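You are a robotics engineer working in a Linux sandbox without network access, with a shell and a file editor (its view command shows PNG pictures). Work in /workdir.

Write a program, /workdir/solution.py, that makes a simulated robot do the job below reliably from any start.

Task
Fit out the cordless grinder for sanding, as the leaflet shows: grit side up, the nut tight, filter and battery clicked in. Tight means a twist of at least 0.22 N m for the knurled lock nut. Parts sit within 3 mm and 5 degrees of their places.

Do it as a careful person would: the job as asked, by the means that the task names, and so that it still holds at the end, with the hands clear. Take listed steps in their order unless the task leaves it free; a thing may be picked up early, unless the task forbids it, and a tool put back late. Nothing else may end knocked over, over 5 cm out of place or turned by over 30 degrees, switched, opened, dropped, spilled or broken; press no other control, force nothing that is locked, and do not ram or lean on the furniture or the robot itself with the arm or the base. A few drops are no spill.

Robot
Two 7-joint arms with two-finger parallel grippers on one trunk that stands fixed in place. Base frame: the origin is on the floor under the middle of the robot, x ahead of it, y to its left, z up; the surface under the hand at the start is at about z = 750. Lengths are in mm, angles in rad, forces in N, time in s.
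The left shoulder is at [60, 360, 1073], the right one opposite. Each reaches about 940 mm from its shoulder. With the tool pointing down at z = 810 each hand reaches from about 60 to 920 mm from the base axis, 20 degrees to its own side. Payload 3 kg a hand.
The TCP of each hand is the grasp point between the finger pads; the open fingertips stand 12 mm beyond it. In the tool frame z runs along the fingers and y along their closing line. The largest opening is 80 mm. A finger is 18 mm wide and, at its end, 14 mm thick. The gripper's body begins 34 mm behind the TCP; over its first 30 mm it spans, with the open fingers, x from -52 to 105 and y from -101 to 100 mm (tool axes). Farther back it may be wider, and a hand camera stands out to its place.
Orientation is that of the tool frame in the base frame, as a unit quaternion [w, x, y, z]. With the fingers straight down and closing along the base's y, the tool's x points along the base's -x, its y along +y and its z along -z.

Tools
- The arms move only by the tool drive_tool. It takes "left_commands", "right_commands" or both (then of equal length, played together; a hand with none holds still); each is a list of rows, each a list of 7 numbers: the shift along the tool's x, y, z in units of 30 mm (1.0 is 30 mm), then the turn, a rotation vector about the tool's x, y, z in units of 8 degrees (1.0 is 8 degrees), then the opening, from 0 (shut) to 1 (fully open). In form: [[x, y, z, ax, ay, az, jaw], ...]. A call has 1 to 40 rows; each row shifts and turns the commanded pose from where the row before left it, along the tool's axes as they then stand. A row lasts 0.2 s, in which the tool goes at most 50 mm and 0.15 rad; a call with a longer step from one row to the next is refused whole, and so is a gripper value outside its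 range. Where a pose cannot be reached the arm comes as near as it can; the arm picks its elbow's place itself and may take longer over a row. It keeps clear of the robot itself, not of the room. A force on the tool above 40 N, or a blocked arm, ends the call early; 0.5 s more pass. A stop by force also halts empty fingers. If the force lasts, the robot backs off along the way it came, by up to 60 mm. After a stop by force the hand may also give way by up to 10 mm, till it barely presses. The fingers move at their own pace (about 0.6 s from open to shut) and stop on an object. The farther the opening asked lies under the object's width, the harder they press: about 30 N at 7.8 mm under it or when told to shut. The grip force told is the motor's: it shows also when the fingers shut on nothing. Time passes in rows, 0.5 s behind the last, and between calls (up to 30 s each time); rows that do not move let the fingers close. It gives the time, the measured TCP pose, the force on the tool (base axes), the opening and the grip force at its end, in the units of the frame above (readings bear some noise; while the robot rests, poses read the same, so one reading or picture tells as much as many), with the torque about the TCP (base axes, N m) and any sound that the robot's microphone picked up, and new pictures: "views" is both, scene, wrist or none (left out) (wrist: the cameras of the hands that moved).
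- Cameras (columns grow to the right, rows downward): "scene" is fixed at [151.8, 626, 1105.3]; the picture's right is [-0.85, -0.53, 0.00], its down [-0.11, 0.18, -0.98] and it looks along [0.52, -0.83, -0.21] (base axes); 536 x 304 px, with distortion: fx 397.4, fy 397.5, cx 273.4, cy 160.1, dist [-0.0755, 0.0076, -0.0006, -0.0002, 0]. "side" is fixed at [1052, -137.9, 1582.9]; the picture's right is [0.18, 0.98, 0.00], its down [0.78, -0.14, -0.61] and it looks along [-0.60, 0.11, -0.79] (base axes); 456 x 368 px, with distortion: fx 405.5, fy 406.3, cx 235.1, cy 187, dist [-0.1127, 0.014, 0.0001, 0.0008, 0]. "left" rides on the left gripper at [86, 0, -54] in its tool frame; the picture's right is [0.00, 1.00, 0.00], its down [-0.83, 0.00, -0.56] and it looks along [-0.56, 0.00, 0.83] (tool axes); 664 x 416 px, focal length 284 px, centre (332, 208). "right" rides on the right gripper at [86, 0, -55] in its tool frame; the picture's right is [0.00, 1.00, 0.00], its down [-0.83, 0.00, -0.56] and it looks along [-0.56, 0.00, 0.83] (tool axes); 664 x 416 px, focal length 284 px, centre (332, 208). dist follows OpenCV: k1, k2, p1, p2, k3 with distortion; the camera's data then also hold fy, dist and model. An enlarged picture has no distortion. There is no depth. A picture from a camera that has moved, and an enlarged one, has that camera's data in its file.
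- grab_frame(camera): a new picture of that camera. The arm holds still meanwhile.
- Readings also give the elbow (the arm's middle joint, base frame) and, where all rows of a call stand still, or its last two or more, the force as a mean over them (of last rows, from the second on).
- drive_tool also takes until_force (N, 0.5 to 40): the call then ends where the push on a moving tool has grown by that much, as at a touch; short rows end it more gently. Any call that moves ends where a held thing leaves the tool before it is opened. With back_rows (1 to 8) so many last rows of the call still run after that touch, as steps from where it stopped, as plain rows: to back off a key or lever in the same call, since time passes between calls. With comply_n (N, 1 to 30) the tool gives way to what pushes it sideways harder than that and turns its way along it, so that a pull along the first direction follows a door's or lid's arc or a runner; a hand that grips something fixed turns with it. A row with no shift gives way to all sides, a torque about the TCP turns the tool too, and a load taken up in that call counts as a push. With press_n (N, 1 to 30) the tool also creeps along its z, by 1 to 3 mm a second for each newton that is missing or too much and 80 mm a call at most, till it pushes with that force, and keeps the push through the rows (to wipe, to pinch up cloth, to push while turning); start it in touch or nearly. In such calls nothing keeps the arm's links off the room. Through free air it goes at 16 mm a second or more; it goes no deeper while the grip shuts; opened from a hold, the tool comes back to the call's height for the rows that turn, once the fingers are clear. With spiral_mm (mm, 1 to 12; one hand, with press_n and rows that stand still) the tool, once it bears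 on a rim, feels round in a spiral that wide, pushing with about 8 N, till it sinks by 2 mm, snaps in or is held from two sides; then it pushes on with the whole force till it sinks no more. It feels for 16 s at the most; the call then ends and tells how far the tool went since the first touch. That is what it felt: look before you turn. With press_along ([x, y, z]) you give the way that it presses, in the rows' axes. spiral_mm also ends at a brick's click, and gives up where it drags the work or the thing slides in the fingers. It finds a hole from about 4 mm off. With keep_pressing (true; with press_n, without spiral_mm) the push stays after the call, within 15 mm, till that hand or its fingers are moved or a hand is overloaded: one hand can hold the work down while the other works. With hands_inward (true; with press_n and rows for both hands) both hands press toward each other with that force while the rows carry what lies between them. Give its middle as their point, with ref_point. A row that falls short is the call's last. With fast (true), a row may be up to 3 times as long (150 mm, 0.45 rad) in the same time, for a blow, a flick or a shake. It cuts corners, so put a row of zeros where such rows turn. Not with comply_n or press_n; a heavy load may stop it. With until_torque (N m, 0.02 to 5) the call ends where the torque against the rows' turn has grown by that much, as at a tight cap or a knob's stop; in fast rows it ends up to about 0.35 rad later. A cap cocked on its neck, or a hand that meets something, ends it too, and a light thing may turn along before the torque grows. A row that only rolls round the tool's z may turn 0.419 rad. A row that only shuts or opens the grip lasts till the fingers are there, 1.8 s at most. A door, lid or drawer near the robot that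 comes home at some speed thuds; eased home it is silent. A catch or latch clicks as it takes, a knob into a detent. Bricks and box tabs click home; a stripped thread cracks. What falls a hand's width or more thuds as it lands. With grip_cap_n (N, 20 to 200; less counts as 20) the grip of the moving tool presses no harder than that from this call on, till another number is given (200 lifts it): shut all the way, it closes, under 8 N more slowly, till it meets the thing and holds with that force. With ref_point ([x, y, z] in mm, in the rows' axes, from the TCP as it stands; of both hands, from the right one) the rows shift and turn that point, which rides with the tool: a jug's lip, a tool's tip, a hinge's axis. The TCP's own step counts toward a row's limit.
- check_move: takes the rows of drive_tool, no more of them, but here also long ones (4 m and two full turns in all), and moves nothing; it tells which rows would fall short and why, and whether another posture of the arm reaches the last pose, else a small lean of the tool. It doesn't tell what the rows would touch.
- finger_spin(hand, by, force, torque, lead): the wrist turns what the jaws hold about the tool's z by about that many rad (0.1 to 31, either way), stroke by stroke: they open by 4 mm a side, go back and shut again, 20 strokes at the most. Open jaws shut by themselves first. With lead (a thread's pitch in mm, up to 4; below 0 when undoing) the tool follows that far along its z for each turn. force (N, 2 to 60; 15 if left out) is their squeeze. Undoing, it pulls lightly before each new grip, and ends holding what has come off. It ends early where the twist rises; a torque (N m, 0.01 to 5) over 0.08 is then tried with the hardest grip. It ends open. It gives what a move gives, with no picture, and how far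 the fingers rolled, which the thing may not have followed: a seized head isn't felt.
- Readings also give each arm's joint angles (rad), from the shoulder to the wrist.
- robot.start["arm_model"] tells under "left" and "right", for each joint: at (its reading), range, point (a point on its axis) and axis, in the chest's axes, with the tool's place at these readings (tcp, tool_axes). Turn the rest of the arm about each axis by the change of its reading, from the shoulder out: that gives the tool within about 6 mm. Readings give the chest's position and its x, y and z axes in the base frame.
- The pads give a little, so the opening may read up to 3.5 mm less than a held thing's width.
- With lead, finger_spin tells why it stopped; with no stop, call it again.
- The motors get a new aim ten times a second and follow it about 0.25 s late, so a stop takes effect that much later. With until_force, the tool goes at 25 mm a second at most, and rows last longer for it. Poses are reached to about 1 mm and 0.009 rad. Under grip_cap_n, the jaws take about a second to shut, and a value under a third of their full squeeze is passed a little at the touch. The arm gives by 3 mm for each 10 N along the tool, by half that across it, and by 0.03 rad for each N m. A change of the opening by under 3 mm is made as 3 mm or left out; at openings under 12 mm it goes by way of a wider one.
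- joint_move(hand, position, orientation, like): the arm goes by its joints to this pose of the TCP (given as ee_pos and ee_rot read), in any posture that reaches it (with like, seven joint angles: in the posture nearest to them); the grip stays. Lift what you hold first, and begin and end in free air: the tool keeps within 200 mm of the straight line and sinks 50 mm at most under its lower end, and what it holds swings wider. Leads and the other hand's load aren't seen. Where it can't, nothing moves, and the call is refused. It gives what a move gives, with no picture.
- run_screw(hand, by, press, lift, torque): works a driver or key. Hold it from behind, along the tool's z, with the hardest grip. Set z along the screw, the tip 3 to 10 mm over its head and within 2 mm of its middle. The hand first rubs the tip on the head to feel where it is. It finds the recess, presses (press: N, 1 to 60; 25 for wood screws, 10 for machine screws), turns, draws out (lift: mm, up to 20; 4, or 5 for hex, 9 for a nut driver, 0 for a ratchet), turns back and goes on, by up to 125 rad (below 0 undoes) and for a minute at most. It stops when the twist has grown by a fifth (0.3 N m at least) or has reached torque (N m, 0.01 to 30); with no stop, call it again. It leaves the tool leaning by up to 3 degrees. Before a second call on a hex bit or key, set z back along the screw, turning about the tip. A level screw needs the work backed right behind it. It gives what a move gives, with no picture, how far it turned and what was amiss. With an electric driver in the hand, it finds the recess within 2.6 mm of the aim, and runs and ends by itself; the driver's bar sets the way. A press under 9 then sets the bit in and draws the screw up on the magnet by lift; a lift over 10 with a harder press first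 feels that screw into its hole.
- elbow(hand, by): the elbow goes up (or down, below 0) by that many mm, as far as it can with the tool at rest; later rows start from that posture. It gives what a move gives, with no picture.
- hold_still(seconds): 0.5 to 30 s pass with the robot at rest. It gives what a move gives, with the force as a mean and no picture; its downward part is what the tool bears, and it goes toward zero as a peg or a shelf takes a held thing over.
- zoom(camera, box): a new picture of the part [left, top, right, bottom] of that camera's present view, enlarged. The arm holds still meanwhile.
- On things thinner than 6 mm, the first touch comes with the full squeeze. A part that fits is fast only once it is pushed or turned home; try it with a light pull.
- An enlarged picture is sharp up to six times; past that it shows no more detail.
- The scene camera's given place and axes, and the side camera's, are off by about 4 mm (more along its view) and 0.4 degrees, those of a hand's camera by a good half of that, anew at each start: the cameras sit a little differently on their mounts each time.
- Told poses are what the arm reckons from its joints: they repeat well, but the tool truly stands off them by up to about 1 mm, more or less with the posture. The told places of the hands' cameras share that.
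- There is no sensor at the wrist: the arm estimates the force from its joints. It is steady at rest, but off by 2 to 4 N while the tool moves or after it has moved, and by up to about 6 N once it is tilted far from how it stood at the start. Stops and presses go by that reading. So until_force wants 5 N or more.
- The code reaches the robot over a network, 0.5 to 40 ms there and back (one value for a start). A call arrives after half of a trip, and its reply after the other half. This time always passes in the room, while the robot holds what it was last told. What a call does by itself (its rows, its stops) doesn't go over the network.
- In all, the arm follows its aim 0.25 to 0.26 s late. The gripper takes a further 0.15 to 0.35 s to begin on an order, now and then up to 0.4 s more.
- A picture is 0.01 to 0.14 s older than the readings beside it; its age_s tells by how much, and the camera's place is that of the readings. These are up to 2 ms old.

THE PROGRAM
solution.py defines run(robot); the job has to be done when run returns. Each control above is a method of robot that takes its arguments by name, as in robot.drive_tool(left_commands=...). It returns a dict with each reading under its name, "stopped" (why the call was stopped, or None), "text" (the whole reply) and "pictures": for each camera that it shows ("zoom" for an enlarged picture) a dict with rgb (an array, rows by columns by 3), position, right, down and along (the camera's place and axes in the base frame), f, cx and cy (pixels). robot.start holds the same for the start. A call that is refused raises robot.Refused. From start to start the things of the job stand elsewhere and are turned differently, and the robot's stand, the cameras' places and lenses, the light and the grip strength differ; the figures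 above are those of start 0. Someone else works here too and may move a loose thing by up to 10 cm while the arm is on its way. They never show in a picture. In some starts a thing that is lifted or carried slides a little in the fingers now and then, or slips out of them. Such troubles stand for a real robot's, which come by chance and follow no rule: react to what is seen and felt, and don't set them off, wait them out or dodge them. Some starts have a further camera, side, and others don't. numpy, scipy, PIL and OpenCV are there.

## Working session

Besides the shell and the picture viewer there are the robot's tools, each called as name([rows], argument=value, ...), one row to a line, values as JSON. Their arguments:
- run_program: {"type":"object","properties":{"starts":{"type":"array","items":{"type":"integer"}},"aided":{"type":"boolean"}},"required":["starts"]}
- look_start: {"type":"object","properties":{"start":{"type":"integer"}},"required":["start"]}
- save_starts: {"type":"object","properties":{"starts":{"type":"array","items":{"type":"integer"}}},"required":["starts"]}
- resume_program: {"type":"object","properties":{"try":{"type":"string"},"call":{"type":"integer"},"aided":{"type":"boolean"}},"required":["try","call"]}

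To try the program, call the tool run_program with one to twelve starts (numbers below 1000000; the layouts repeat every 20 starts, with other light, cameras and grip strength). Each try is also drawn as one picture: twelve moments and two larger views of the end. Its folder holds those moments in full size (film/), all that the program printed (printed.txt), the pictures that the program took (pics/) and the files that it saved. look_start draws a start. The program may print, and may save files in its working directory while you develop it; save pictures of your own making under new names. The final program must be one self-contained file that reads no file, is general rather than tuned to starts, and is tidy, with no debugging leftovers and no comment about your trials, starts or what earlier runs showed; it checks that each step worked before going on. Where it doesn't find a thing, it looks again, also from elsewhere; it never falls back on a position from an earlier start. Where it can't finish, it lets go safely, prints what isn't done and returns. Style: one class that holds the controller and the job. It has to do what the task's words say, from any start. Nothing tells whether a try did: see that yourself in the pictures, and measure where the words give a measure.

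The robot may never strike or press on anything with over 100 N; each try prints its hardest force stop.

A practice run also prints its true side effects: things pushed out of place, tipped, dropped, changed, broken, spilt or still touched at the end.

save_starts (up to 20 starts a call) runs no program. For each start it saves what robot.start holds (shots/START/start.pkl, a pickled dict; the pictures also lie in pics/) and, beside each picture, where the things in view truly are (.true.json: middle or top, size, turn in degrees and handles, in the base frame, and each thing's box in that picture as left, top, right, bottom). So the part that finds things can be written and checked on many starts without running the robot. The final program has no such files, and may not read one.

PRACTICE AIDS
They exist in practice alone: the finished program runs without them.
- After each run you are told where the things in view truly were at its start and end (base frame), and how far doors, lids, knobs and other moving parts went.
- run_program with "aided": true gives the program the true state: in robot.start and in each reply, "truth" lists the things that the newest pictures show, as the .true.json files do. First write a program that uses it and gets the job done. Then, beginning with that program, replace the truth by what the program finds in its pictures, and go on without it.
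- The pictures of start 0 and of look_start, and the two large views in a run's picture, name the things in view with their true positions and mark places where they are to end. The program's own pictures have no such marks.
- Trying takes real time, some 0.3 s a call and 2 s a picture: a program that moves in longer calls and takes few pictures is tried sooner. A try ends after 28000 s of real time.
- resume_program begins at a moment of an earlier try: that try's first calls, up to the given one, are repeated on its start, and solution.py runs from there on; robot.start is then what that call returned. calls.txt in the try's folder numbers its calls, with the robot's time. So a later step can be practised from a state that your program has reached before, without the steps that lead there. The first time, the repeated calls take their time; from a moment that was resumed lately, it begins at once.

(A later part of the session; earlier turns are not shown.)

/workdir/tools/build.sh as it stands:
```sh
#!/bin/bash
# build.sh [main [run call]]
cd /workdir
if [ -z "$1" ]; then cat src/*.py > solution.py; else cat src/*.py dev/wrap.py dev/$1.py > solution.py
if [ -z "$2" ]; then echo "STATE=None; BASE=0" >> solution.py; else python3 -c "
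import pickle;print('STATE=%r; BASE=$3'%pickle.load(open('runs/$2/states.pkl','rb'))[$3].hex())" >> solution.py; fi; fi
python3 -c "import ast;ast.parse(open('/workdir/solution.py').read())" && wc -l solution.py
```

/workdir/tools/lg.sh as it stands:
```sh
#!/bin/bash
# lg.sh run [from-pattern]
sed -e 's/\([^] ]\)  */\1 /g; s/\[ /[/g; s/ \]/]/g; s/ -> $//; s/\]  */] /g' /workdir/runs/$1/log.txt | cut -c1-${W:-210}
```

```bash
cd /workdir && W=190 tools/lg.sh 062_start18 | grep -v "sight_kit\|sight filter\|sight lock" | head -90
```

```text
[149] find flange
[149] survey [-76.92 24.55 3.53]
[149] look_at [-76.92 24.55 0.] -> view
[149] travel <[555. 44. 1007.] [-0. -161. -0.]> -> 1 calls room 25 j [0.1 0.4 0.5 1.7 0. 1.3 0.6]
[153] drag flange -> True (32s)
[153] approach flange -> {hand=right grip={pose=<[-2.3 0.4 23.5] [168. -3.8 59.7]> width=-14} opening=0 tool=<[-62.7 12. 23.1] [170.4 -0. 57.9]> cost=6.50 shift=[15.92 -12.55 0.]} (14s)
[153] travel <[400. 390. 1150.] [0. 180. 0.]> -> 2 calls room 25 j [-0.2 -0.7 0.1 2.5 0.1 1.3 -0.1] (5s)
[155] * left [-254.6 367.1 384.2] F [-1.9 -1. -0.3] o 79.9 
[155] travel <[548.7 44.5 830.8] [170.2 -0.1 57.9]> -> 3 calls room 25 j [0.9 0.6 -0.2 2. -1.4 0.3 -1.1] (5s)
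[157] * right [-105.8 22.7 381.] F [1.3 -0.3 -0.2] o 79.9 
[159] sight flange -> True <[-77.6 24.3 3.2] [0.8 1.8 2.8]> m0.97 n85
[161] * right [-104.3 24.7 64.4] F [0.5 -0.2 0.1] o 0.0 
[162] * right {'until_force': 9} [-80. 23.7 27.] F [0.7 0.5 0.4] o 0.0 
[163] * right {'until_force': 6} [-80. 23.7 24.4] F [0.5 0. 0.4] o 0.0 stopped in row 10 (right hand): TOUCH
[164] * right {'until_force': 24, 'press_n': 9, 'press_along': [-0.6095650461720526, -0.0037861182992052957, 0.7927270146737074]} [-64.5 12. 24.2] F [0.6 -0.4 8.4] o 0.0 
[166] back_off
[167] * right [-63.8 12.2 39.5] F [1.3 -1.5 0.] o 14.0 
[168] find flange -> (8s)
[168] survey [-62. 12.64 3.25] -> (8s)
[168] look_at [-62. 12.64 0.] -> view (6s)
[168] travel <[569.2 32.5 1005.6] [-0. -161. -0.]> -> 3 calls room 25 j [0.8 0.5 -0.2 1.5 0.3 1.5 0.5] (4s)
[172] * right [-84.1 12.5 239.4] F [-0.2 0.7 -1.9] o 79.9 
[175] install flange -> (124s)
[175] is_fitted flange -> False
[175] slide_on flange !! the flange slipped out of the fingers
[175] fetch flange !! the flange slipped out of the fingers
[175] approach flange
[175] plan_fitting flange
[175] make_room flange -> (42s)
[175] move_aside flange -> False
[175] approach flange
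[175] plan_move flange None
[175] blocks fibre disc flange -> False
[175] plan_move flange
[175] drag flange -> True (39s)
[175] approach flange -> {hand=right grip={pose=<[-5.1 0.6 22.9] [158.4 -3.4 81.2]> width=-14} opening=0 tool=<[-66.4 12.6 22.3] [161.4 -0. 79.6]> cost=7.48 shift=[-30. 27.36 0.] merit=33.12
[175] plan_drag flange -> {hand=right grip={pose=<[-5.1 0.6 22.9] [158.4 -3.4 81.2]> width=-14} opening=0 tool=<[-66.4 12.6 22.3] [161.4 -0. 79.6]> cost=7.48 shift=[-30. 27.36 0.] merit=33.1
[175] travel <[552.4 33.1 820.4] [161.3 -0.1 79.6]> -> 4 calls room 25 j [0.7 0.6 0.1 2. -1.9 0.6 -0.7] (11s)
[180] sight flange -> True <[-61.6 12.3 3.1] [0.2 1.5 2.8]> m0.97 n85
[182] * right [-101. 11. 53.2] F [2.7 -0.9 0.] o 0.0 
[183] * right {'until_force': 9} [-65.7 12.7 26.7] F [1.6 -0.2 -0.2] o 0.0 
[184] * right {'until_force': 6} [-66.2 12.9 23.3] F [2. -0.5 0.7] o 0.0 stopped in row 9 (right hand): TOUCH
[185] * right {'until_force': 24, 'press_n': 9, 'press_along': [-0.7972754661835507, -0.008948321939403646, 0.6035493008497904]} [-93.3 39.8 23.4] F [4.1 -3.2 7.6] o 0.0 
[187] back_off
[188] * right [-93.8 39.8 38.2] F [0.9 -0.7 -0.8] o 14.0 
[189] find flange -> (7s)
[189] survey [-88.69 39.24 3.1] -> (7s)
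[189] look_at [-88.69 39.24 0.] -> view (6s)
[189] travel <[542.2 59.7 1005.8] [-0. -161. -0.]> -> 3 calls room 25 j [0.5 0.5 0.1 1.5 0.1 1.4 0.6] (4s)
[193] * right [-111.7 39.1 238.7] F [-0.9 0.1 -0.8] o 79.8 
[194] sight backing pad -> True <[109.7 179.4 28.5] [0. 0.2 0.]> m0.95 n135
[196] approach flange
[196] plan_fitting flange
[196] make_room flange !! the flange slipped out of the fingers
[196] move_aside flange !! the flange slipped out of the fingers
[196] approach flange -> {hand=right grip={pose=<[-1.1 0. 11.8] [0. 150. 0.]> width=30 cost=3.00 fits=False} opening=44 target=<[-92. 100. 4.5] [0. 0. 0.]>} (8s)
[196] plan_move flange None -> {hand=right grip={pose=<[-1.1 0. 11.8] [0. 150. 0.]> width=30 cost=3.00 fits=False} opening=44 target=<[-92. 100. 4.5] [0. 0. 0.]>}
[196] travel <[544. 58.4 821.2] [-3.7 151.4 1.1]> -> 2 calls room 25 j [1.1 0.6 -0.4 2.1 -0.6 0.1 1.4]
[199] sight flange -> True <[-90.4 39.4 4.7] [0. 0.4 2.8]> m0.96 n124
[201] * right [-109.3 38. 54.9] F [1.3 0.8 -1.2] o 43.8 
[202] * right {'until_force': 9} [-92.3 40. 16.8] F [0.9 0.9 0.] o 43.8 
[202] take flange {hand=right grip={pose=<[-1.1 0. 11.8] [0. 150. 0.]> width=30 cost=3.00 fits=False} opening=44 target=<[-92. 100. 4.5] [0. 0. 0.]>} -> (4s)
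[203] * right [-92.3 40.1 16.8] F [1. 1. 0.] o 27.2 
[204] * right {'until_force': 15} [-91.9 39.6 41.6] F [1.7 0.1 -1.6] o 27.2 
[204] sight_held -> in hand <[5.5 -0.5 10.6] [0. -150.3 -0.1]> at <[-91.5 39.1 29.7] [-0.1 0.1 2.8]> m0.96
[205] set_down <[-92. 100. 4.5] [0. 0. 0.]> !! the flange slipped out of the fingers
[205] travel <[561.7 120.6 822.9] [-0.1 150.2 0.1]> !! the flange slipped out of the fingers
[207] recover
[207] find flange -> (10s)
[207] survey [-91.57 86.9 52.59] -> (10s)
[207] look_at [-91.57 86.9 0.] -> view
[207] travel <[539.7 107. 1005.4] [-0. -161. -0.]> -> 2 calls room 25 j [0.6 0.6 0.2 1.3 0.1 1.4 0.7]
[209] * right [-114. 87.1 239.3] F [-0.4 0.9 -1.] o 0.0 
[210] * right [-114.3 87.3 239.4] F [-0.5 1. -0.8] o 79.7 
[211] sight backing pad -> True <[109.8 179.4 28.6] [0.1 0.1 -0.]> m0.96 n204
[213] search flange view -> <[-90.4 48.6 4.4] [0.1 0.1 0.]> (6s)
[213] examine flange <[-89.4 48.2 4.3] [-0.1 -0.1 0.]> -> {part=flange place=<[-90.4 48.6 4.4] [0.1 0.1 0.]> merit=0.91}
[214] is_fitted flange -> False
[214] slide_on flange -> (58s)
[214] fetch flange -> <[0. 0. 88.5] [0. 0. 0.]> (32s)
[214] approach flange
[214] plan_fitting flange
[214] make_room flange -> (23s)
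[214] move_aside flange -> True (23s)
[214] approach flange -> {hand=right grip={pose=<[-0.6 0. 11.4] [0. 157.5 0.]> width=30 cost=2.25 fits=False} opening=44 target=<[-92. 100. 4.5] [0. 0. 0.]>} (7s)
[214] plan_move flange None -> {hand=right grip={pose=<[-0.6 0. 11.4] [0. 157.5 0.]> width=30 cost=2.25 fits=False} opening=44 target=<[-92. 100. 4.5] [0. 0. 0.]>}
[214] travel <[546.9 69. 824.1] [0.1 157.6 -0.1]> -> 2 calls room 25 j [1. 0.6 -0.2 2. -0.5 0.3 1.2]
[217] sight flange -> True <[-90.3 49.1 4.6] [-0.2 0.1 0.]> m0.94 n124
[219] * right [-107.6 49.4 56.4] F [0.7 0. 0.3] o 43.5 
[220] * right {'until_force': 9} [-91.4 48.9 16.5] F [1.1 0. 0.4] o 43.5 
```

```bash
cd /workdir && tools/build.sh m_all
```

```text
2017 solution.py
```

run_program(starts=[300,301,302,303,304,305,306,307,308,309,310,318])

```text
start 300: the program ran to its end; ended at 779 s after 425 calls; force stops 0; side effects: none; picture: runs/063_start300/film.png
truly, at the start (base frame, mm): disc guard middle [710.0, 147.0, 785.0], turned -90.0 degrees; brass inner flange middle [466.0, -22.0, 764.0], turned 73.0 degrees; rubber backing pad middle [715.0, 0.0, 803.0], turned -90.0 degrees; red fibre disc middle [715.0, -135.0, 805.0], turned -90.0 degrees; knurled lock nut middle [642.0, -319.0, 774.0], turned 103.0 degrees; orange dust filter middle [710.0, -285.0, 793.0], turned -90.0 degrees; battery pack middle [576.0, 182.0, 792.0], turned 100.0 degrees; used sanding disc middle [535.0, 405.0, 851.0], turned -90.0 degrees; grinder pad middle [535.0, 405.0, 844.0], turned to 0.0 degrees (shut 0.0, open 360.0); flat file middle [605.0, 325.0, 752.0], turned 3.0 degrees; glue spreader middle [575.0, 555.0, 1021.0], turned -65.0 degrees; cordless grinder middle [604.0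, -71.0, 833.0], turned -90.0 degrees; angle grinder middle [656.0, 405.0, 786.0], turned 180.0 degrees; laminate chip middle [720.0, -400.0, 751.0], turned 50.0 degrees; cut-off glue bottle middle [575.0, 555.0, 885.0], turned -90.0 degrees; laminate chip middle [390.0, -365.0, 751.0], turned -30.0 degrees
truly, at the end (base frame, mm): disc guard middle [606.0, -163.0, 857.0], turned -91.0 degrees; brass inner flange middle [606.0, -181.0, 856.0], turned -85.0 degrees; rubber backing pad middle [605.0, -180.0, 868.0], turned 0.0 degrees; red fibre disc middle [604.0, -181.0, 876.0], turned 8.0 degrees; knurled lock nut middle [605.0, -181.0, 882.0], turned 6.0 degrees; orange dust filter middle [605.0, -31.0, 831.0], turned -90.0 degrees; battery pack middle [605.0, 45.0, 822.0], turned -90.0 degrees; glue spreader middle [575.0, 555.0, 1021.0], turned -65.0 degrees; used sanding disc middle [535.0, 405.0, 851.0], turned -90.0 degrees; grinder pad middle [535.0, 405.0, 844.0], turned to 0.0 degrees (shut 0.0, open 360.0); cut-off glue bottle middle [575.0, 555.0, 885.0], turned -90.0 degrees; angle grinder middle [656.0, 405.0, 786.0], turned 180.0 degrees; laminate chip middle [390.0, -365.0, 751.0], turned -30.0 degrees
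truly, parts that move: grinder pad turns from 0 (shut) to 360 (open) degrees: 0 at the start, 0 to 0 on the way, 0 at the end
Fitting the flange: the fingers did not get to the flange.
The grinder is fitted out.

start 301: the program ran to its end; ended at 786 s after 433 calls; force stops 0; side effects: none; picture: runs/063_start301/film.png
truly, at the start (base frame, mm): disc guard middle [688.0, 264.0, 770.0], turned 152.0 degrees; brass inner flange middle [449.0, -310.0, 754.0], turned 130.0 degrees; rubber backing pad middle [715.0, 0.0, 803.0], turned -90.0 degrees; red fibre disc middle [715.0, -135.0, 805.0], turned -90.0 degrees; knurled lock nut middle [692.0, -223.0, 774.0], turned 76.0 degrees; orange dust filter middle [710.0, -285.0, 793.0], turned -90.0 degrees; battery pack middle [572.0, 237.0, 787.0], turned 90.0 degrees; cordless grinder middle [604.0, -71.0, 833.0], turned -90.0 degrees; used sanding disc middle [535.0, 405.0, 851.0], turned -90.0 degrees; grinder pad middle [535.0, 405.0, 844.0], turned to 0.0 degrees (shut 0.0, open 360.0); glue spreader middle [575.0, 555.0, 1021.0], turned -65.0 degrees; laminate chip middle [390.0, -365.0, 751.0], turned -30.0 degrees; grinder kit board middle [720.0, -85.0, 785.0], turned -90.0 degrees; laminate chip middle [720.0, -400.0, 751.0], turned 50.0 degrees; flat file middle [605.0, 325.0, 752.0], turned 3.0 degrees; angle grinder middle [656.0, 405.0, 786.0], turned -180.0 degrees
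truly, at the end (base frame, mm): disc guard middle [605.0, -161.0, 857.0], turned -90.0 degrees; brass inner flange middle [606.0, -179.0, 856.0], turned 129.0 degrees; rubber backing pad middle [606.0, -180.0, 868.0], turned -1.0 degrees; red fibre disc middle [604.0, -180.0, 876.0], turned 8.0 degrees; knurled lock nut middle [605.0, -180.0, 882.0], turned 70.0 degrees; orange dust filter middle [605.0, -30.0, 831.0], turned -90.0 degrees; battery pack middle [605.0, 46.0, 822.0], turned -90.0 degrees; glue spreader middle [575.0, 555.0, 1021.0], turned -65.0 degrees; used sanding disc middle [535.0, 405.0, 851.0], turned -90.0 degrees; grinder pad middle [535.0, 405.0, 844.0], turned to 0.0 degrees (shut 0.0, open 360.0); cut-off glue bottle middle [575.0, 555.0, 885.0], turned -90.0 degrees; laminate chip middle [475.0, 485.0, 751.0], turned -65.0 degrees; angle grinder middle [656.0, 405.0, 786.0], turned -180.0 degrees; grinder switch middle [633.0, 439.0, 780.0], slid to 0.0 (shut 0.0, open 11.0); laminate chip middle [390.0, -365.0, 751.0], turned -30.0 degrees; laminate chip middle [490.0, 575.0, 751.0], turned 30.0 degrees
truly, parts that move: grinder pad turns from 0 (shut) to 360 (open) degrees: 0 at the start, 0 to 0 on the way, 0 at the end; grinder switch slides from 0 (shut) to 11 (open) mm: 0 at the start, 0 to 0 on the way, 0 at the end; spindle lock button slides from 0 (shut) to 4 (open) mm: -0 at the start, -0 to -0 on the way, -0 at the end
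Fitting the battery: the battery slipped out of the fingers.
The grinder is fitted out.

start 302: the program ran to its end; ended at 695 s after 357 calls; force stops 0; side effects: none; picture: runs/063_start302/film.png
truly, at the start (base frame, mm): disc guard middle [710.0, 297.0, 785.0], turned -90.0 degrees; brass inner flange middle [521.0, -192.0, 772.0], turned 108.0 degrees; rubber backing pad middle [715.0, 150.0, 803.0], turned -90.0 degrees; red fibre disc middle [715.0, 15.0, 805.0], turned -90.0 degrees; knurled lock nut middle [630.0, -136.0, 774.0], turned 57.0 degrees; orange dust filter middle [710.0, -135.0, 793.0], turned -90.0 degrees; battery pack middle [647.0, 402.0, 784.0], turned 90.0 degrees; used sanding disc middle [535.0, 555.0, 851.0], turned -90.0 degrees; grinder pad middle [535.0, 555.0, 844.0], turned to 0.0 degrees (shut 0.0, open 360.0); glue spreader middle [575.0, 705.0, 1021.0], turned -65.0 degrees; flat file middle [605.0, 475.0, 752.0], turned 3.0 degrees; angle grinder middle [656.0, 555.0, 786.0], turned -180.0 degrees; cut-off glue bottle middle [575.0, 705.0, 885.0], turned -90.0 degrees; laminate chip middle [475.0, 635.0, 751.0], turned -65.0 degrees; grinder switch middle [633.0, 589.0, 780.0], slid to 0.0 (shut 0.0, open 11.0); cordless grinder middle [604.0, 79.0, 833.0], turned -90.0 degrees
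truly, at the end (base frame, mm): disc guard middle [606.0, -12.0, 857.0], turned -91.0 degrees; brass inner flange middle [606.0, -30.0, 856.0], turned 114.0 degrees; rubber backing pad middle [606.0, -30.0, 868.0], turned 0.0 degrees; red fibre disc middle [604.0, -30.0, 876.0], turned 39.0 degrees; knurled lock nut middle [605.0, -30.0, 882.0], turned -174.0 degrees; orange dust filter middle [605.0, 120.0, 831.0], turned -90.0 degrees; battery pack middle [605.0, 196.0, 822.0], turned -90.0 degrees; used sanding disc middle [535.0, 555.0, 851.0], turned -90.0 degrees; grinder pad middle [535.0, 555.0, 844.0], turned to 0.0 degrees (shut 0.0, open 360.0); glue spreader middle [575.0, 705.0, 1021.0], turned -65.0 degrees
truly, parts that move: grinder pad turns from 0 (shut) to 360 (open) degrees: 0 at the start, 0 to 0 on the way, 0 at the end; grinder switch slides from 0 (shut) to 11 (open) mm: 0 at the start, 0 to 0 on the way, 0 at the end
The grinder is fitted out.

start 303: the program ran to its end; ended at 1085 s after 491 calls; force stops 0; side effects: none; picture: runs/063_start303/film.png
truly, at the start (base frame, mm): disc guard middle [726.0, 376.0, 785.0], turned -165.0 degrees; brass inner flange middle [555.0, 207.0, 772.0], turned 3.0 degrees; rubber backing pad middle [765.0, 200.0, 803.0], turned -90.0 degrees; red fibre disc middle [765.0, 65.0, 805.0], turned -90.0 degrees; knurled lock nut middle [688.0, -88.0, 774.0], turned -112.0 degrees; orange dust filter middle [760.0, -85.0, 792.0], turned -90.0 degrees; battery pack middle [615.0, 347.0, 806.0], turned -90.0 degrees; used sanding disc middle [585.0, 605.0, 851.0], turned -90.0 degrees; grinder pad middle [585.0, 605.0, 844.0], turned to 0.0 degrees (shut 0.0, open 360.0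)
truly, at the end (base frame, mm): disc guard middle [655.0, 36.0, 857.0], turned -90.0 degrees; brass inner flange middle [655.0, 19.0, 856.0], turned 6.0 degrees; rubber backing pad middle [655.0, 19.0, 868.0], turned -1.0 degrees; red fibre disc middle [654.0, 18.0, 876.0], turned 37.0 degrees; knurled lock nut middle [655.0, 18.0, 882.0], turned -165.0 degrees; orange dust filter middle [655.0, 168.0, 831.0], turned -90.0 degrees; battery pack middle [655.0, 243.0, 822.0], turned -90.0 degrees; used sanding disc middle [585.0, 605.0, 851.0], turned -90.0 degrees; grinder pad middle [585.0, 605.0, 844.0], turned to 0.0 degrees (shut 0.0, open 360.0); glue spreader middle [625.0, 755.0, 1021.0], turned -65.0 degrees
truly, parts that move: grinder pad turns from 0 (shut) to 360 (open) degrees: 0 at the start, 0 to 0 on the way, 0 at the end
Fitting the guard: the guard slipped out of the fingers.
Fitting the guard: the guard slipped out of the fingers.
The grinder is fitted out.

start 304: the program ran to its end; ended at 887 s after 539 calls; force stops 0; side effects: none; picture: runs/063_start304/film.png
truly, at the start (base frame, mm): disc guard middle [710.0, 147.0, 785.0], turned -90.0 degrees; brass inner flange middle [539.0, -24.0, 772.0], turned 80.0 degrees; rubber backing pad middle [715.0, 0.0, 803.0], turned -90.0 degrees; red fibre disc middle [715.0, -135.0, 805.0], turned -90.0 degrees; knurled lock nut middle [676.0, -211.0, 774.0], turned 2.0 degrees; orange dust filter middle [710.0, -285.0, 793.0], turned -90.0 degrees; battery pack middle [595.0, 251.0, 774.0], turned 80.0 degrees; used sanding disc middle [535.0, 405.0, 851.0], turned -90.0 degrees; grinder pad middle [535.0, 405.0, 844.0], turned to 0.0 degrees (shut 0.0, open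 360.0); glue spreader middle [575.0, 555.0, 1021.0], turned -65.0 degrees; cordless grinder middle [604.0, -71.0, 833.0], turned -90.0 degrees; grinder leaflet middle [866.0, -85.0, 901.0], turned -90.0 degrees; grinder kit board middle [720.0, -85.0, 785.0], turned -90.0 degrees; laminate chip middle [720.0, -400.0, 751.0], turned 50.0 degrees; flat file middle [605.0, 325.0, 752.0], turned 3.0 degrees; angle grinder middle [656.0, 405.0, 786.0], turned -180.0 degrees
truly, at the end (base frame, mm): disc guard middle [605.0, -164.0, 857.0], turned -89.0 degrees; brass inner flange middle [604.0, -182.0, 856.0], turned 53.0 degrees; rubber backing pad middle [605.0, -181.0, 868.0], turned 0.0 degrees; red fibre disc middle [604.0, -182.0, 876.0], turned 7.0 degrees; knurled lock nut middle [605.0, -182.0, 882.0], turned -18.0 degrees; orange dust filter middle [605.0, -32.0, 831.0], turned -90.0 degrees; battery pack middle [605.0, 43.0, 822.0], turned -90.0 degrees; glue spreader middle [575.0, 555.0, 1021.0], turned -65.0 degrees; used sanding disc middle [535.0, 405.0, 851.0], turned -90.0 degrees; grinder pad middle [535.0, 405.0, 844.0], turned to 0.0 degrees (shut 0.0, open 360.0); cut-off glue bottle middle [575.0, 555.0, 885.0], turned -90.0 degrees; angle grinder middle [656.0, 405.0, 786.0], turned -180.0 degrees; laminate chip middle [390.0, -365.0, 751.0], turned -30.0 degrees
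truly, parts that move: grinder pad turns from 0 (shut) to 360 (open) degrees: 0 at the start, 0 to 0 on the way, 0 at the end; spindle lock button slides from 0 (shut) to 4 (open) mm: -0 at the start, -0 to -0 on the way, -0 at the end
Fitting the lock nut: the filter slipped out of the fingers.
The grinder is fitted out.

start 305: the program ran to its end; ended at 664 s after 344 calls; force stops 0; side effects: none; picture: runs/063_start305/film.png
truly, at the start (base frame, mm): disc guard middle [686.0, 362.0, 768.0], turned 64.0 degrees; brass inner flange middle [499.0, -138.0, 754.0], turned 157.0 degrees; rubber backing pad middle [765.0, 100.0, 803.0], turned -90.0 degrees; red fibre disc middle [765.0, -35.0, 805.0], turned -90.0 degrees; knurled lock nut middle [682.0, -175.0, 774.0], turned -51.0 degrees; orange dust filter middle [760.0, -185.0, 793.0], turned -90.0 degrees; battery pack middle [615.0, 247.0, 806.0], turned -90.0 degrees; used sanding disc middle [585.0, 505.0, 851.0], turned -90.0 degrees; grinder pad middle [585.0, 505.0, 844.0], turned to 0.0 degrees (shut 0.0, open 360.0); glue spreader middle [625.0, 655.0, 1021.0], turned -65.0 degrees; cut-off glue bottle middle [625.0, 655.0, 885.0], turned -90.0 degrees; angle grinder middle [706.0, 505.0, 786.0], turned -180.0 degrees; flat file middle [655.0, 425.0, 752.0], turned 3.0 degrees; cordless grinder middle [654.0, 29.0, 833.0], turned -90.0 degrees; laminate chip middle [525.0, 585.0, 751.0], turned -65.0 degrees; grinder leaflet middle [916.0, 15.0, 901.0], turned -90.0 degrees
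truly, at the end (base frame, mm): disc guard middle [655.0, -61.0, 857.0], turned -90.0 degrees; brass inner flange middle [656.0, -80.0, 856.0], turned 158.0 degrees; rubber backing pad middle [655.0, -79.0, 868.0], turned 3.0 degrees; red fibre disc middle [654.0, -80.0, 876.0], turned 19.0 degrees; knurled lock nut middle [655.0, -80.0, 882.0], turned -170.0 degrees; orange dust filter middle [655.0, 70.0, 831.0], turned -90.0 degrees; battery pack middle [655.0, 146.0, 822.0], turned -90.0 degrees; used sanding disc middle [585.0, 505.0, 851.0], turned -90.0 degrees; glue spreader middle [625.0, 655.0, 1021.0], turned -65.0 degrees; grinder pad middle [585.0, 505.0, 844.0], turned to 0.0 degrees (shut 0.0, open 360.0); cut-off glue bottle middle [625.0, 655.0, 885.0], turned -90.0 degrees
truly, parts that move: grinder pad turns from 0 (shut) to 360 (open) degrees: 0 at the start, 0 to 0 on the way, 0 at the end
The grinder is fitted out.

start 306: the program ran to its end; ended at 913 s after 529 calls; force stops 0; side effects: none; picture: runs/063_start306/film.png
truly, at the start (base frame, mm): disc guard middle [692.0, 247.0, 771.0], turned -5.0 degrees; brass inner flange middle [537.0, 38.0, 772.0], turned -94.0 degrees; rubber backing pad middle [715.0, 0.0, 803.0], turned -90.0 degrees; red fibre disc middle [715.0, -135.0, 805.0], turned -90.0 degrees; knurled lock nut middle [676.0, -225.0, 774.0], turned 58.0 degrees; orange dust filter middle [710.0, -285.0, 793.0], turned -90.0 degrees; battery pack middle [600.0, 278.0, 778.0], turned 93.0 degrees; glue spreader middle [575.0, 555.0, 1021.0], turned -65.0 degrees; used sanding disc middle [535.0, 405.0, 851.0], turned -90.0 degrees; grinder pad middle [535.0, 405.0, 844.0], turned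 to 0.0 degrees (shut 0.0, open 360.0); cut-off glue bottle middle [575.0, 555.0, 885.0], turned -90.0 degrees; angle grinder middle [656.0, 405.0, 786.0], turned -180.0 degrees; grinder switch middle [633.0, 439.0, 780.0], slid to 0.0 (shut 0.0, open 11.0); cordless grinder middle [604.0, -71.0, 833.0], turned -90.0 degrees; flat file middle [605.0, 325.0, 752.0], turned 3.0 degrees; grinder leaflet middle [866.0, -85.0, 901.0], turned -90.0 degrees
truly, at the end (base frame, mm): disc guard middle [606.0, -162.0, 857.0], turned -91.0 degrees; brass inner flange middle [606.0, -180.0, 856.0], turned -99.0 degrees; rubber backing pad middle [604.0, -179.0, 868.0], turned -1.0 degrees; red fibre disc middle [605.0, -180.0, 876.0], turned 15.0 degrees; knurled lock nut middle [605.0, -180.0, 882.0], turned 24.0 degrees; orange dust filter middle [605.0, -30.0, 831.0], turned -90.0 degrees; battery pack middle [605.0, 46.0, 822.0], turned -90.0 degrees; glue spreader middle [575.0, 555.0, 1021.0], turned -65.0 degrees; used sanding disc middle [535.0, 405.0, 851.0], turned -90.0 degrees; grinder pad middle [535.0, 405.0, 844.0], turned to 0.0 degrees (shut 0.0, open 360.0); cut-off glue bottle middle [575.0, 555.0, 885.0], turned -90.0 degrees; laminate chip middle [475.0, 485.0, 751.0], turned -65.0 degrees; angle grinder middle [656.0, 405.0, 786.0], turned -180.0 degrees; grinder switch middle [633.0, 439.0, 780.0], slid to 0.0 (shut 0.0, open 11.0); laminate chip middle [390.0, -365.0, 751.0], turned -30.0 degrees
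truly, parts that move: grinder pad turns from 0 (shut) to 360 (open) degrees: 0 at the start, 0 to 0 on the way, 0 at the end; grinder switch slides from 0 (shut) to 11 (open) mm: 0 at the start, 0 to 0 on the way, 0 at the end
Fitting the lock nut: the filter is no longer where it was.
Trouble: the right hand fell short by 7 mm.
Fitting the filter: the right hand fell short by 17 mm.
Fitting the battery: the battery slipped out of the fingers.
Fitting the battery: the right hand fell short by 3 mm.
The grinder is fitted out.

start 307: the program ran to its end; ended at 731 s after 397 calls; force stops 0; side effects: none; picture: runs/063_start307/film.png
truly, at the start (base frame, mm): disc guard middle [710.0, 147.0, 785.0], turned -90.0 degrees; brass inner flange middle [443.0, -348.0, 754.0], turned 110.0 degrees; rubber backing pad middle [715.0, 0.0, 803.0], turned -90.0 degrees; red fibre disc middle [715.0, -135.0, 805.0], turned -90.0 degrees; knurled lock nut middle [718.0, -228.0, 774.0], turned -110.0 degrees; orange dust filter middle [710.0, -285.0, 792.0], turned -90.0 degrees; battery pack middle [594.0, 197.0, 792.0], turned 107.0 degrees; used sanding disc middle [535.0, 405.0, 851.0], turned -90.0 degrees; grinder pad middle [535.0, 405.0, 844.0], turned to 0.0 degrees (shut 0.0, open 360.0); cordless grinder middle [604.0, -71.0, 833.0], turned -90.0 degrees; glue spreader middle [575.0, 555.0, 1021.0], turned -65.0 degrees; flat file middle [605.0, 325.0, 752.0], turned 3.0 degrees; angle grinder middle [656.0, 405.0, 786.0], turned 180.0 degrees; grinder kit board middle [720.0, -85.0, 785.0], turned -90.0 degrees; cut-off glue bottle middle [575.0, 555.0, 885.0], turned -90.0 degrees; grinder leaflet middle [866.0, -85.0, 901.0],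 turned -90.0 degrees
truly, at the end (base frame, mm): disc guard middle [605.0, -161.0, 857.0], turned -90.0 degrees; brass inner flange middle [606.0, -180.0, 856.0], turned 107.0 degrees; rubber backing pad middle [605.0, -180.0, 868.0], turned 2.0 degrees; red fibre disc middle [604.0, -180.0, 876.0], turned 11.0 degrees; knurled lock nut middle [605.0, -180.0, 882.0], turned -119.0 degrees; orange dust filter middle [605.0, -30.0, 831.0], turned -90.0 degrees; battery pack middle [605.0, 46.0, 822.0], turned -90.0 degrees; glue spreader middle [575.0, 555.0, 1021.0], turned -65.0 degrees; used sanding disc middle [535.0, 405.0, 851.0], turned -90.0 degrees; grinder pad middle [535.0, 405.0, 844.0], turned to 0.0 degrees (shut 0.0, open 360.0); cut-off glue bottle middle [575.0, 555.0, 885.0], turned -90.0 degrees; angle grinder middle [656.0, 405.0, 786.0], turned 180.0 degrees; laminate chip middle [390.0, -365.0, 751.0], turned -30.0 degrees
truly, parts that move: grinder pad turns from 0 (shut) to 360 (open) degrees: 0 at the start, 0 to 0 on the way, 0 at the end
Fitting the flange: the flange is no longer where it was.
The grinder is fitted out.

start 308: the program ran to its end; ended at 777 s after 418 calls; force stops 0; side effects: none; picture: runs/063_start308/film.png
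truly, at the start (base frame, mm): disc guard middle [710.0, 297.0, 785.0], turned -90.0 degrees; brass inner flange middle [441.0, 147.0, 754.0], turned -28.0 degrees; rubber backing pad middle [715.0, 150.0, 803.0], turned -90.0 degrees; red fibre disc middle [715.0, 15.0, 805.0], turned -90.0 degrees; knurled lock nut middle [571.0, -99.0, 774.0], turned -23.0 degrees; orange dust filter middle [710.0, -135.0, 793.0], turned -90.0 degrees; battery pack middle [652.0, 405.0, 783.0], turned 60.0 degrees; used sanding disc middle [535.0, 555.0, 851.0], turned -90.0 degrees; grinder pad middle [535.0, 555.0, 844.0], turned to 0.0 degrees (shut 0.0, open 360.0); glue spreader middle [575.0, 705.0, 1021.0], turned -65.0 degrees; flat file middle [605.0, 475.0, 752.0], turned 3.0 degrees; cordless grinder middle [604.0, 79.0, 833.0], turned -90.0 degrees; angle grinder middle [656.0, 555.0, 786.0], turned 180.0 degrees; grinder switch middle [633.0, 589.0, 780.0], slid to 0.0 (shut 0.0, open 11.0); cut-off glue bottle middle [575.0, 705.0, 885.0], turned -90.0 degrees; grinder kit board middle [720.0, 65.0, 785.0], turned -90.0 degrees
truly, at the end (base frame, mm): disc guard middle [605.0, -11.0, 857.0], turned -90.0 degrees; brass inner flange middle [606.0, -29.0, 856.0], turned -30.0 degrees; rubber backing pad middle [606.0, -29.0, 868.0], turned -2.0 degrees; red fibre disc middle [604.0, -30.0, 876.0], turned 9.0 degrees; knurled lock nut middle [605.0, -29.0, 882.0], turned -51.0 degrees; orange dust filter middle [605.0, 121.0, 831.0], turned -90.0 degrees; battery pack middle [605.0, 196.0, 822.0], turned -90.0 degrees; used sanding disc middle [535.0, 555.0, 851.0], turned -90.0 degrees; grinder pad middle [535.0, 555.0, 844.0], turned to 0.0 degrees (shut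 0.0, open 360.0); glue spreader middle [575.0, 705.0, 1021.0], turned -65.0 degrees
truly, parts that move: grinder pad turns from 0 (shut) to 360 (open) degrees: 0 at the start, 0 to 0 on the way, 0 at the end; grinder switch slides from 0 (shut) to 11 (open) mm: 0 at the start, 0 to 0 on the way, 0 at the end
The grinder is fitted out.

start 309: the program ran to its end; ended at 742 s after 404 calls; force stops 0; side effects: none; picture: runs/063_start309/film.png
truly, at the start (base frame, mm): disc guard middle [663.0, 296.0, 785.0], turned -180.0 degrees; brass inner flange middle [443.0, -10.0, 754.0], turned 172.0 degrees; rubber backing pad middle [715.0, 100.0, 803.0], turned -90.0 degrees; red fibre disc middle [715.0, -35.0, 805.0], turned -90.0 degrees; knurled lock nut middle [636.0, -158.0, 774.0], turned 147.0 degrees; orange dust filter middle [710.0, -185.0, 792.0], turned -90.0 degrees; battery pack middle [565.0, 269.0, 792.0], turned -141.0 degrees; cordless grinder middle [604.0, 29.0, 833.0], turned -90.0 degrees; used sanding disc middle [535.0, 505.0, 851.0], turned -90.0 degrees; grinder pad middle [535.0, 505.0, 844.0], turned to 0.0 degrees (shut 0.0, open 360.0); laminate chip middle [720.0, -300.0, 751.0], turned 50.0 degrees; grinder kit board middle [720.0, 15.0, 785.0], turned -90.0 degrees; glue spreader middle [575.0, 655.0, 1021.0], turned -65.0 degrees; grinder leaflet middle [866.0, 15.0, 901.0], turned -90.0 degrees; flat file middle [605.0, 425.0, 752.0], turned 3.0 degrees; angle grinder middle [656.0, 505.0, 786.0], turned 180.0 degrees
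truly, at the end (base frame, mm): disc guard middle [605.0, -62.0, 857.0], turned -89.0 degrees; brass inner flange middle [605.0, -80.0, 856.0], turned 172.0 degrees; rubber backing pad middle [605.0, -81.0, 868.0], turned 1.0 degrees; red fibre disc middle [604.0, -80.0, 876.0], turned 39.0 degrees; knurled lock nut middle [605.0, -80.0, 882.0], turned -25.0 degrees; orange dust filter middle [605.0, 70.0, 831.0], turned -90.0 degrees; battery pack middle [605.0, 145.0, 822.0], turned -90.0 degrees; glue spreader middle [575.0, 655.0, 1021.0], turned -65.0 degrees; used sanding disc middle [535.0, 505.0, 851.0], turned -90.0 degrees; grinder pad middle [535.0, 505.0, 844.0], turned to 0.0 degrees (shut 0.0, open 360.0); cut-off glue bottle middle [575.0, 655.0, 885.0], turned -90.0 degrees
truly, parts that move: grinder pad turns from 0 (shut) to 360 (open) degrees: 0 at the start, 0 to 0 on the way, 0 at the end
Fitting the fibre disc: the measures of the fibre disc do not agree.
The grinder is fitted out.

start 310: the program ran to its end; ended at 789 s after 422 calls; force stops 0; side effects: none; picture: runs/063_start310/film.png
truly, at the start (base frame, mm): disc guard middle [760.0, 197.0, 785.0], turned -90.0 degrees; brass inner flange middle [507.0, -97.0, 754.0], turned 177.0 degrees; rubber backing pad middle [765.0, 50.0, 803.0], turned -90.0 degrees; red fibre disc middle [765.0, -85.0, 805.0], turned -90.0 degrees; knurled lock nut middle [620.0, -227.0, 774.0], turned -78.0 degrees; orange dust filter middle [760.0, -235.0, 793.0], turned -90.0 degrees; battery pack middle [634.0, 281.0, 788.0], turned 90.0 degrees; glue spreader middle [625.0, 605.0, 1021.0], turned -65.0 degrees; used sanding disc middle [585.0, 455.0, 851.0],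 turned -90.0 degrees; grinder pad middle [585.0, 455.0, 844.0], turned to 0.0 degrees (shut 0.0, open 360.0); cut-off glue bottle middle [625.0, 605.0, 885.0], turned -90.0 degrees; angle grinder middle [706.0, 455.0, 786.0], turned 180.0 degrees; flat file middle [655.0, 375.0, 752.0], turned 3.0 degrees; grinder switch middle [683.0, 489.0, 780.0], slid to 0.0 (shut 0.0, open 11.0); cordless grinder middle [654.0, -21.0, 833.0], turned -90.0 degrees; laminate chip middle [525.0, 535.0, 751.0], turned -65.0 degrees
truly, at the end (base frame, mm): disc guard middle [656.0, -112.0, 857.0], turned -90.0 degrees; brass inner flange middle [656.0, -130.0, 856.0], turned 172.0 degrees; rubber backing pad middle [656.0, -131.0, 868.0], turned -9.0 degrees; red fibre disc middle [654.0, -131.0, 876.0], turned 11.0 degrees; knurled lock nut middle [656.0, -130.0, 882.0], turned -157.0 degrees; orange dust filter middle [656.0, 20.0, 831.0], turned -90.0 degrees; battery pack middle [656.0, 95.0, 822.0], turned -90.0 degrees; glue spreader middle [625.0, 605.0, 1021.0], turned -65.0 degrees; used sanding disc middle [585.0, 455.0, 851.0], turned -90.0 degrees; cut-off glue bottle middle [625.0, 605.0, 885.0], turned -90.0 degrees
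truly, parts that move: grinder pad turns from 0 (shut) to 360 (open) degrees: 0 at the start, 0 to 0 on the way, 0 at the end; grinder switch slides from 0 (shut) to 11 (open) mm: 0 at the start, 0 to 0 on the way, 0 at the end; spindle lock button slides from 0 (shut) to 4 (open) mm: -0 at the start, -0 to -0 on the way, -0 at the end
Fitting the battery: the battery is no longer where it was.
The grinder is fitted out.

start 318: the program ran to its end; ended at 711 s after 380 calls; force stops 0; side effects: none; picture: runs/063_start318/film.png
truly, at the start (base frame, mm): disc guard middle [760.0, 347.0, 785.0], turned -90.0 degrees; brass inner flange middle [510.0, 68.0, 754.0], turned -55.0 degrees; rubber backing pad middle [765.0, 200.0, 803.0], turned -90.0 degrees; red fibre disc middle [765.0, 65.0, 805.0], turned -90.0 degrees; knurled lock nut middle [632.0, -64.0, 774.0], turned -170.0 degrees; orange dust filter middle [760.0, -85.0, 793.0], turned -90.0 degrees; battery pack middle [658.0, 362.0, 792.0], turned 166.0 degrees; used sanding disc middle [585.0, 605.0, 851.0], turned -90.0 degrees; grinder pad middle [585.0, 605.0, 844.0], turned to 0.0 degrees (shut 0.0, open 360.0); glue spreader middle [625.0, 755.0, 1021.0], turned -65.0 degrees; cordless grinder middle [654.0, 129.0, 833.0], turned -90.0 degrees; cut-off glue bottle middle [625.0, 755.0, 885.0], turned -90.0 degrees; flat file middle [655.0, 525.0, 752.0], turned 3.0 degrees; angle grinder middle [706.0, 605.0, 786.0], turned -180.0 degrees; laminate chip middle [440.0, -165.0, 751.0], turned -30.0 degrees; laminate chip middle [525.0, 685.0, 751.0], turned -65.0 degrees
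truly, at the end (base frame, mm): disc guard middle [655.0, 37.0, 857.0], turned -90.0 degrees; brass inner flange middle [655.0, 20.0, 856.0], turned -58.0 degrees; rubber backing pad middle [655.0, 20.0, 868.0], turned 18.0 degrees; red fibre disc middle [654.0, 19.0, 876.0], turned 32.0 degrees; knurled lock nut middle [655.0, 19.0, 882.0], turned 152.0 degrees; orange dust filter middle [655.0, 169.0, 831.0], turned -90.0 degrees; battery pack middle [655.0, 244.0, 822.0], turned -90.0 degrees; used sanding disc middle [585.0, 605.0, 851.0], turned -90.0 degrees; grinder pad middle [585.0, 605.0, 844.0], turned to 0.0 degrees (shut 0.0, open 360.0); glue spreader middle [625.0, 755.0, 1021.0], turned -65.0 degrees
truly, parts that move: grinder pad turns from 0 (shut) to 360 (open) degrees: 0 at the start, 0 to 0 on the way, 0 at the end
The grinder is fitted out.
```

```bash
cd /workdir && W=200 tools/lg.sh 063_start309 | grep -n -A32 "install fibre" | cut -d- -f2- | head -40; echo; W=200 tools/lg.sh 063_start300 | grep -A32 "install flange" | head -36
```

```text
> (123s)
[139] is_fitted fibre disc -> False
[139] lay_on fibre disc !! the measures of the fibre disc do not agree
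[139] fetch fibre disc !! the measures of the fibre disc do not agree
[139] approach fibre disc !! the measures of the fibre disc do not agree
[139] plan_rim fibre disc -> {left <[8.5 31.9 7.5] [-22.5 -170.7 39.4]> d13 w37 r180 <[0. 0. 107.] [0. 0. 25.]>} (4s)
[139] travel <[727.5 16.9 851.5] [-22.5 -170.8 39.5]> -> 4 calls room 25 j [0.5 0.9 -0.1 1.3 0.7 1. -0.2] (7s)
[141] * left [-71.4 -33.3 158.9] F [-1.1 1.3 1.2] o 80.0 
[143] sight_kit -> moved [-0.67 -0.15 -0.14] kit <[603.7 -80.6 767.7] [-0.1 -0. 0.]> s0.75 n129
[144] sight fibre disc -> True <[110.2 45.2 35.4] [0. 0.2 -0.]> m0.96 n184
[145] plan_rim fibre disc -> {left <[7.5 28.2 7.6] [-22.7 -172.5 33.5]> d13 w44 r180 <[0. 0. 107.] [0. 0. 25.]>}
[145] travel <[725.8 9.2 852.4] [-22.7 -172.5 33.7]> -> 2 calls room 25 j [0.5 0.9 -0.1 1.3 0.6 1. -0.2]
[147] sight_kit -> moved [0.14 -0.37 -0.73] kit <[603.6 -80.5 766.9] [0.1 0. -0.1]> s0.81 n131
[148] sight fibre disc -> True <[110.5 45. 35.9] [-0.3 0.1 0.]> m0.96 n188
[149] plan_rim fibre disc -> {left <[8.5 31.9 7.5] [-22.5 -170.7 39.4]> d13 w37 r180 <[0. 0. 107.] [0. 0. 25.]>} (4s)
[149] travel <[728.1 15. 850.7] [-22.7 -170.6 39.3]> -> 2 calls room 25 j [0.5 0.9 -0.1 1.3 0.7 1. -0.2]
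[151] sight_kit -> moved [-0.08 0.5 0.39] kit <[603.7 -80.4 767.4] [-0.1 -0. -0.1]> s0.74 n123
[152] sight fibre disc -> True <[110.6 45. 35.5] [0. 0.2 -0.]> m0.95 n184
[153] plan_rim fibre disc -> {left <[8.5 31.9 7.5] [-22.5 -170.7 39.4]> d13 w37 r180 <[0. 0. 107.] [0. 0. 25.]>} (4s)
[153] travel <[728. 15.5 850.7] [-22.6 -170.7 39.6]> -> 2 calls room 25 j [0.5 0.9 -0.1 1.3 0.6 1. -0.2]
[155] sight_kit -> moved [-0.02 -0.11 0.28] kit <[603.8 -80.6 767.7] [-0.1 -0. -0.]> s0.76 n129
[156] sight fibre disc -> True <[110.6 45. 35.2] [-0. 0.3 -0.]> m0.96 n184
[157] recover
[157] find fibre disc -> (7s)
[157] survey [110.57 45.01 35.16] -> (7s)
[157] look_at [60. 45.01 0.] -> view (5s)
[157] travel <[400. 390. 1150.] [0. 180. 0.]> -> 2 calls room 25 j [0.3 -0.7 -0.3 2.5 -0.2 1.4 0.1]
[159] travel <[640.8 -35.6 1006.5] [-0. -161. -0.]> -> 2 calls room 25 j [0.4 0.6 0.1 1.3 0.1 1.5 0.5]
[161] sight_kit -> moved [1.22 0.44 1.] kit <[604.5 -80.3 768.7] [-0.1 0.1 0.1]> s0.90 n602
[162] sight fibre disc -> True <[110.2 44.5 35.5] [-0.1 0. -0.]> m0.97 n152
[163] sight filter -> True <[105.1 -105.8 -1.] [0.1 0. 0.]> m0.94 n239
[164] is_fitted fibre disc -> False
[164] lay_on fibre disc -> (81s)

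[70] install flange -> (78s)
[70] is_fitted flange -> False
[70] slide_on flange !! the fingers did not get to the flange
[70] fetch flange !! the fingers did not get to the flange
[70] approach flange
[70] plan_fitting flange
[70] make_room flange !! the fingers did not get to the flange
[70] move_aside flange !! the fingers did not get to the flange
[70] approach flange !! the fingers did not get to the flange
[70] plan_move flange None -> {hand=right grip={pose=<[0.3 0.1 10.9] [175. 23. -23.]> width=30 cost=1.50 fits=False} opening=44 target=<[-92. 160. 4.5] [0. 0. 150.]>}
[70] travel <[426.5 -17. 804.9] [157.3 15.4 59.9]> -> 4 calls room 25 j [0.1 0.5 0.7 2.4 -1.8 0.9 -1.] (7s)
[74] sight_kit -> moved [0.42 0.65 -0.16] kit <[605.8 -180. 767.5] [-0. -0. 0.1]> s0.69 n145
[75] sight flange -> True <[-139.1 158.7 -2.5] [-2.6 -56.8 -1.5]> m0.95 n126
[77] * right [-179.8 163.3 37.8] F [-0.5 1.1 0.3] o 44.1 
[78] * right {'until_force': 9} [-149.7 158.9 5.9] F [0.7 0.2 1.1] o 44.1 stopped in row 11 (right hand): TOUCH
[78] recover
[78] back_off
[79] * right [-150.6 159.3 7.2] F [-0.5 -3. 4.4] o 57.3 
[80] find flange -> (8s)
[80] survey [-139.1 158.71 -2.54] -> (8s)
[80] look_at [-139.1 158.71 0.] -> view (7s)
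[80] travel <[443.6 -21.4 1006.4] [-0. -161. -0.]> -> 4 calls room 25 j [0.3 0.1 0.4 2.1 0.2 1.2 0.6] (6s)
[85] * right [-162.4 159.8 238.4] F [0.5 1.1 2.] o 80.0 
[85] sight_kit -> moved [-0.13 0.56 0.43] kit <[606.1 -179.7 768.5] [-0.1 -0.1 0.1]> s0.81 n577
[86] sight flange -> True <[-139.4 158.2 -2.7] [-2.9 -57.8 -1.7]> m0.96 n131
[87] sight lock nut -> True <[35.6 -138.3 7.3] [0. 0.3 -0.4]> m0.92 n105
[88] is_fitted flange -> False
[88] slide_on flange -> (55s)
[88] fetch flange -> <[0. 0. 88.5] [-0. -0. -150.]> (33s)
[88] approach flange
[88] plan_fitting flange
[88] make_room flange -> (25s)
[88] move_aside flange -> True (25s)
```

```bash
cd /workdir && W=230 tools/lg.sh 063_start306 | grep -B3 -A4 "travel.*fell short\|^\[[0-9]*\] \(line_up\|take\|back_off\).*fell short" | head -50
```

```text
[319] sight_kit -> moved [-0.35 -0.08 0.24] kit <[604.6 -180.7 767.8] [-0. 0. -0.1]> s0.84 n583
[320] inspect guard -> <[-0.1 0.7 75.1] [-7.2 0.9 -0.5]>
[321] level_guard 7.22 !! the right hand fell short by 7 mm
[321] travel <[604.6 -253.9 852.5] [-64.9 -64.8 -72.]> !! the right hand fell short by 7 mm
[323] * right [4. -70.8 92.8] F [4.1 1.9 22.4] o 57.6 
[324] * right [1.9 -70.7 91.2] F [6.7 5.3 34.8] o 57.6 
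[324] install filter -> (55s)
[324] is_fitted filter -> False
--
[324] fetch filter !! the right hand fell short by 17 mm
[324] approach filter !! the right hand fell short by 17 mm
[324] plan_fitting filter -> {hand=right grip={pose=<[-0. -0. 50.] [-127.3 127.3 0.]> width=8 cost=0.00 fits=True} opening=22 target=<[0. 150. 38.2] [0. 0. 0.]>}
[324] travel <[642.2 -331.1 862.6] [126.7 -127.4 0.]> !! the right hand fell short by 17 mm
[326] * right [-2.7 -77.2 105.] F [-2.2 -0.6 0.8] o 79.6 
[326] recover
[326] find filter
[326] survey [37.35 -150.69 -0.2]
--
[454] travel <[516.6 161.6 877.7] [-151.2 41. 62.5]> -> 4 calls room 25 j [0.2 1. 0.7 1.3 0.1 1.2 -2.] (7s)
[456] * right [-14.1 325.5 109.] F [-0.2 -0.6 -6.1] o 41.9 
[458] sight_held -> in hand <[20.8 -0.2 23.8] [-166.1 0.5 68.9]> at <[-90.5 342.3 78.3] [-0.1 0. -30.2]> m0.98
[459] line_up <[-90.6 342.5 38.] [0. 0. -30.]> 8 !! the right hand fell short by 3 mm
[460] * right {'until_force': 15} [-89.1 342.1 80.7] F [-0.7 -0.5 4.9] o 41.9 
[461] * right {'until_force': 15} [-89.1 342.4 80.6] F [-3.9 0. 11.3] o 41.9 
[461] recover -> (19s)
[461] sight_held -> in hand <[29.1 -0.1 31.5] [-165.9 0.7 69.6]> at <[-90.6 343.1 37.7] [-0.2 -0.6 -29.8]> m0.98
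```

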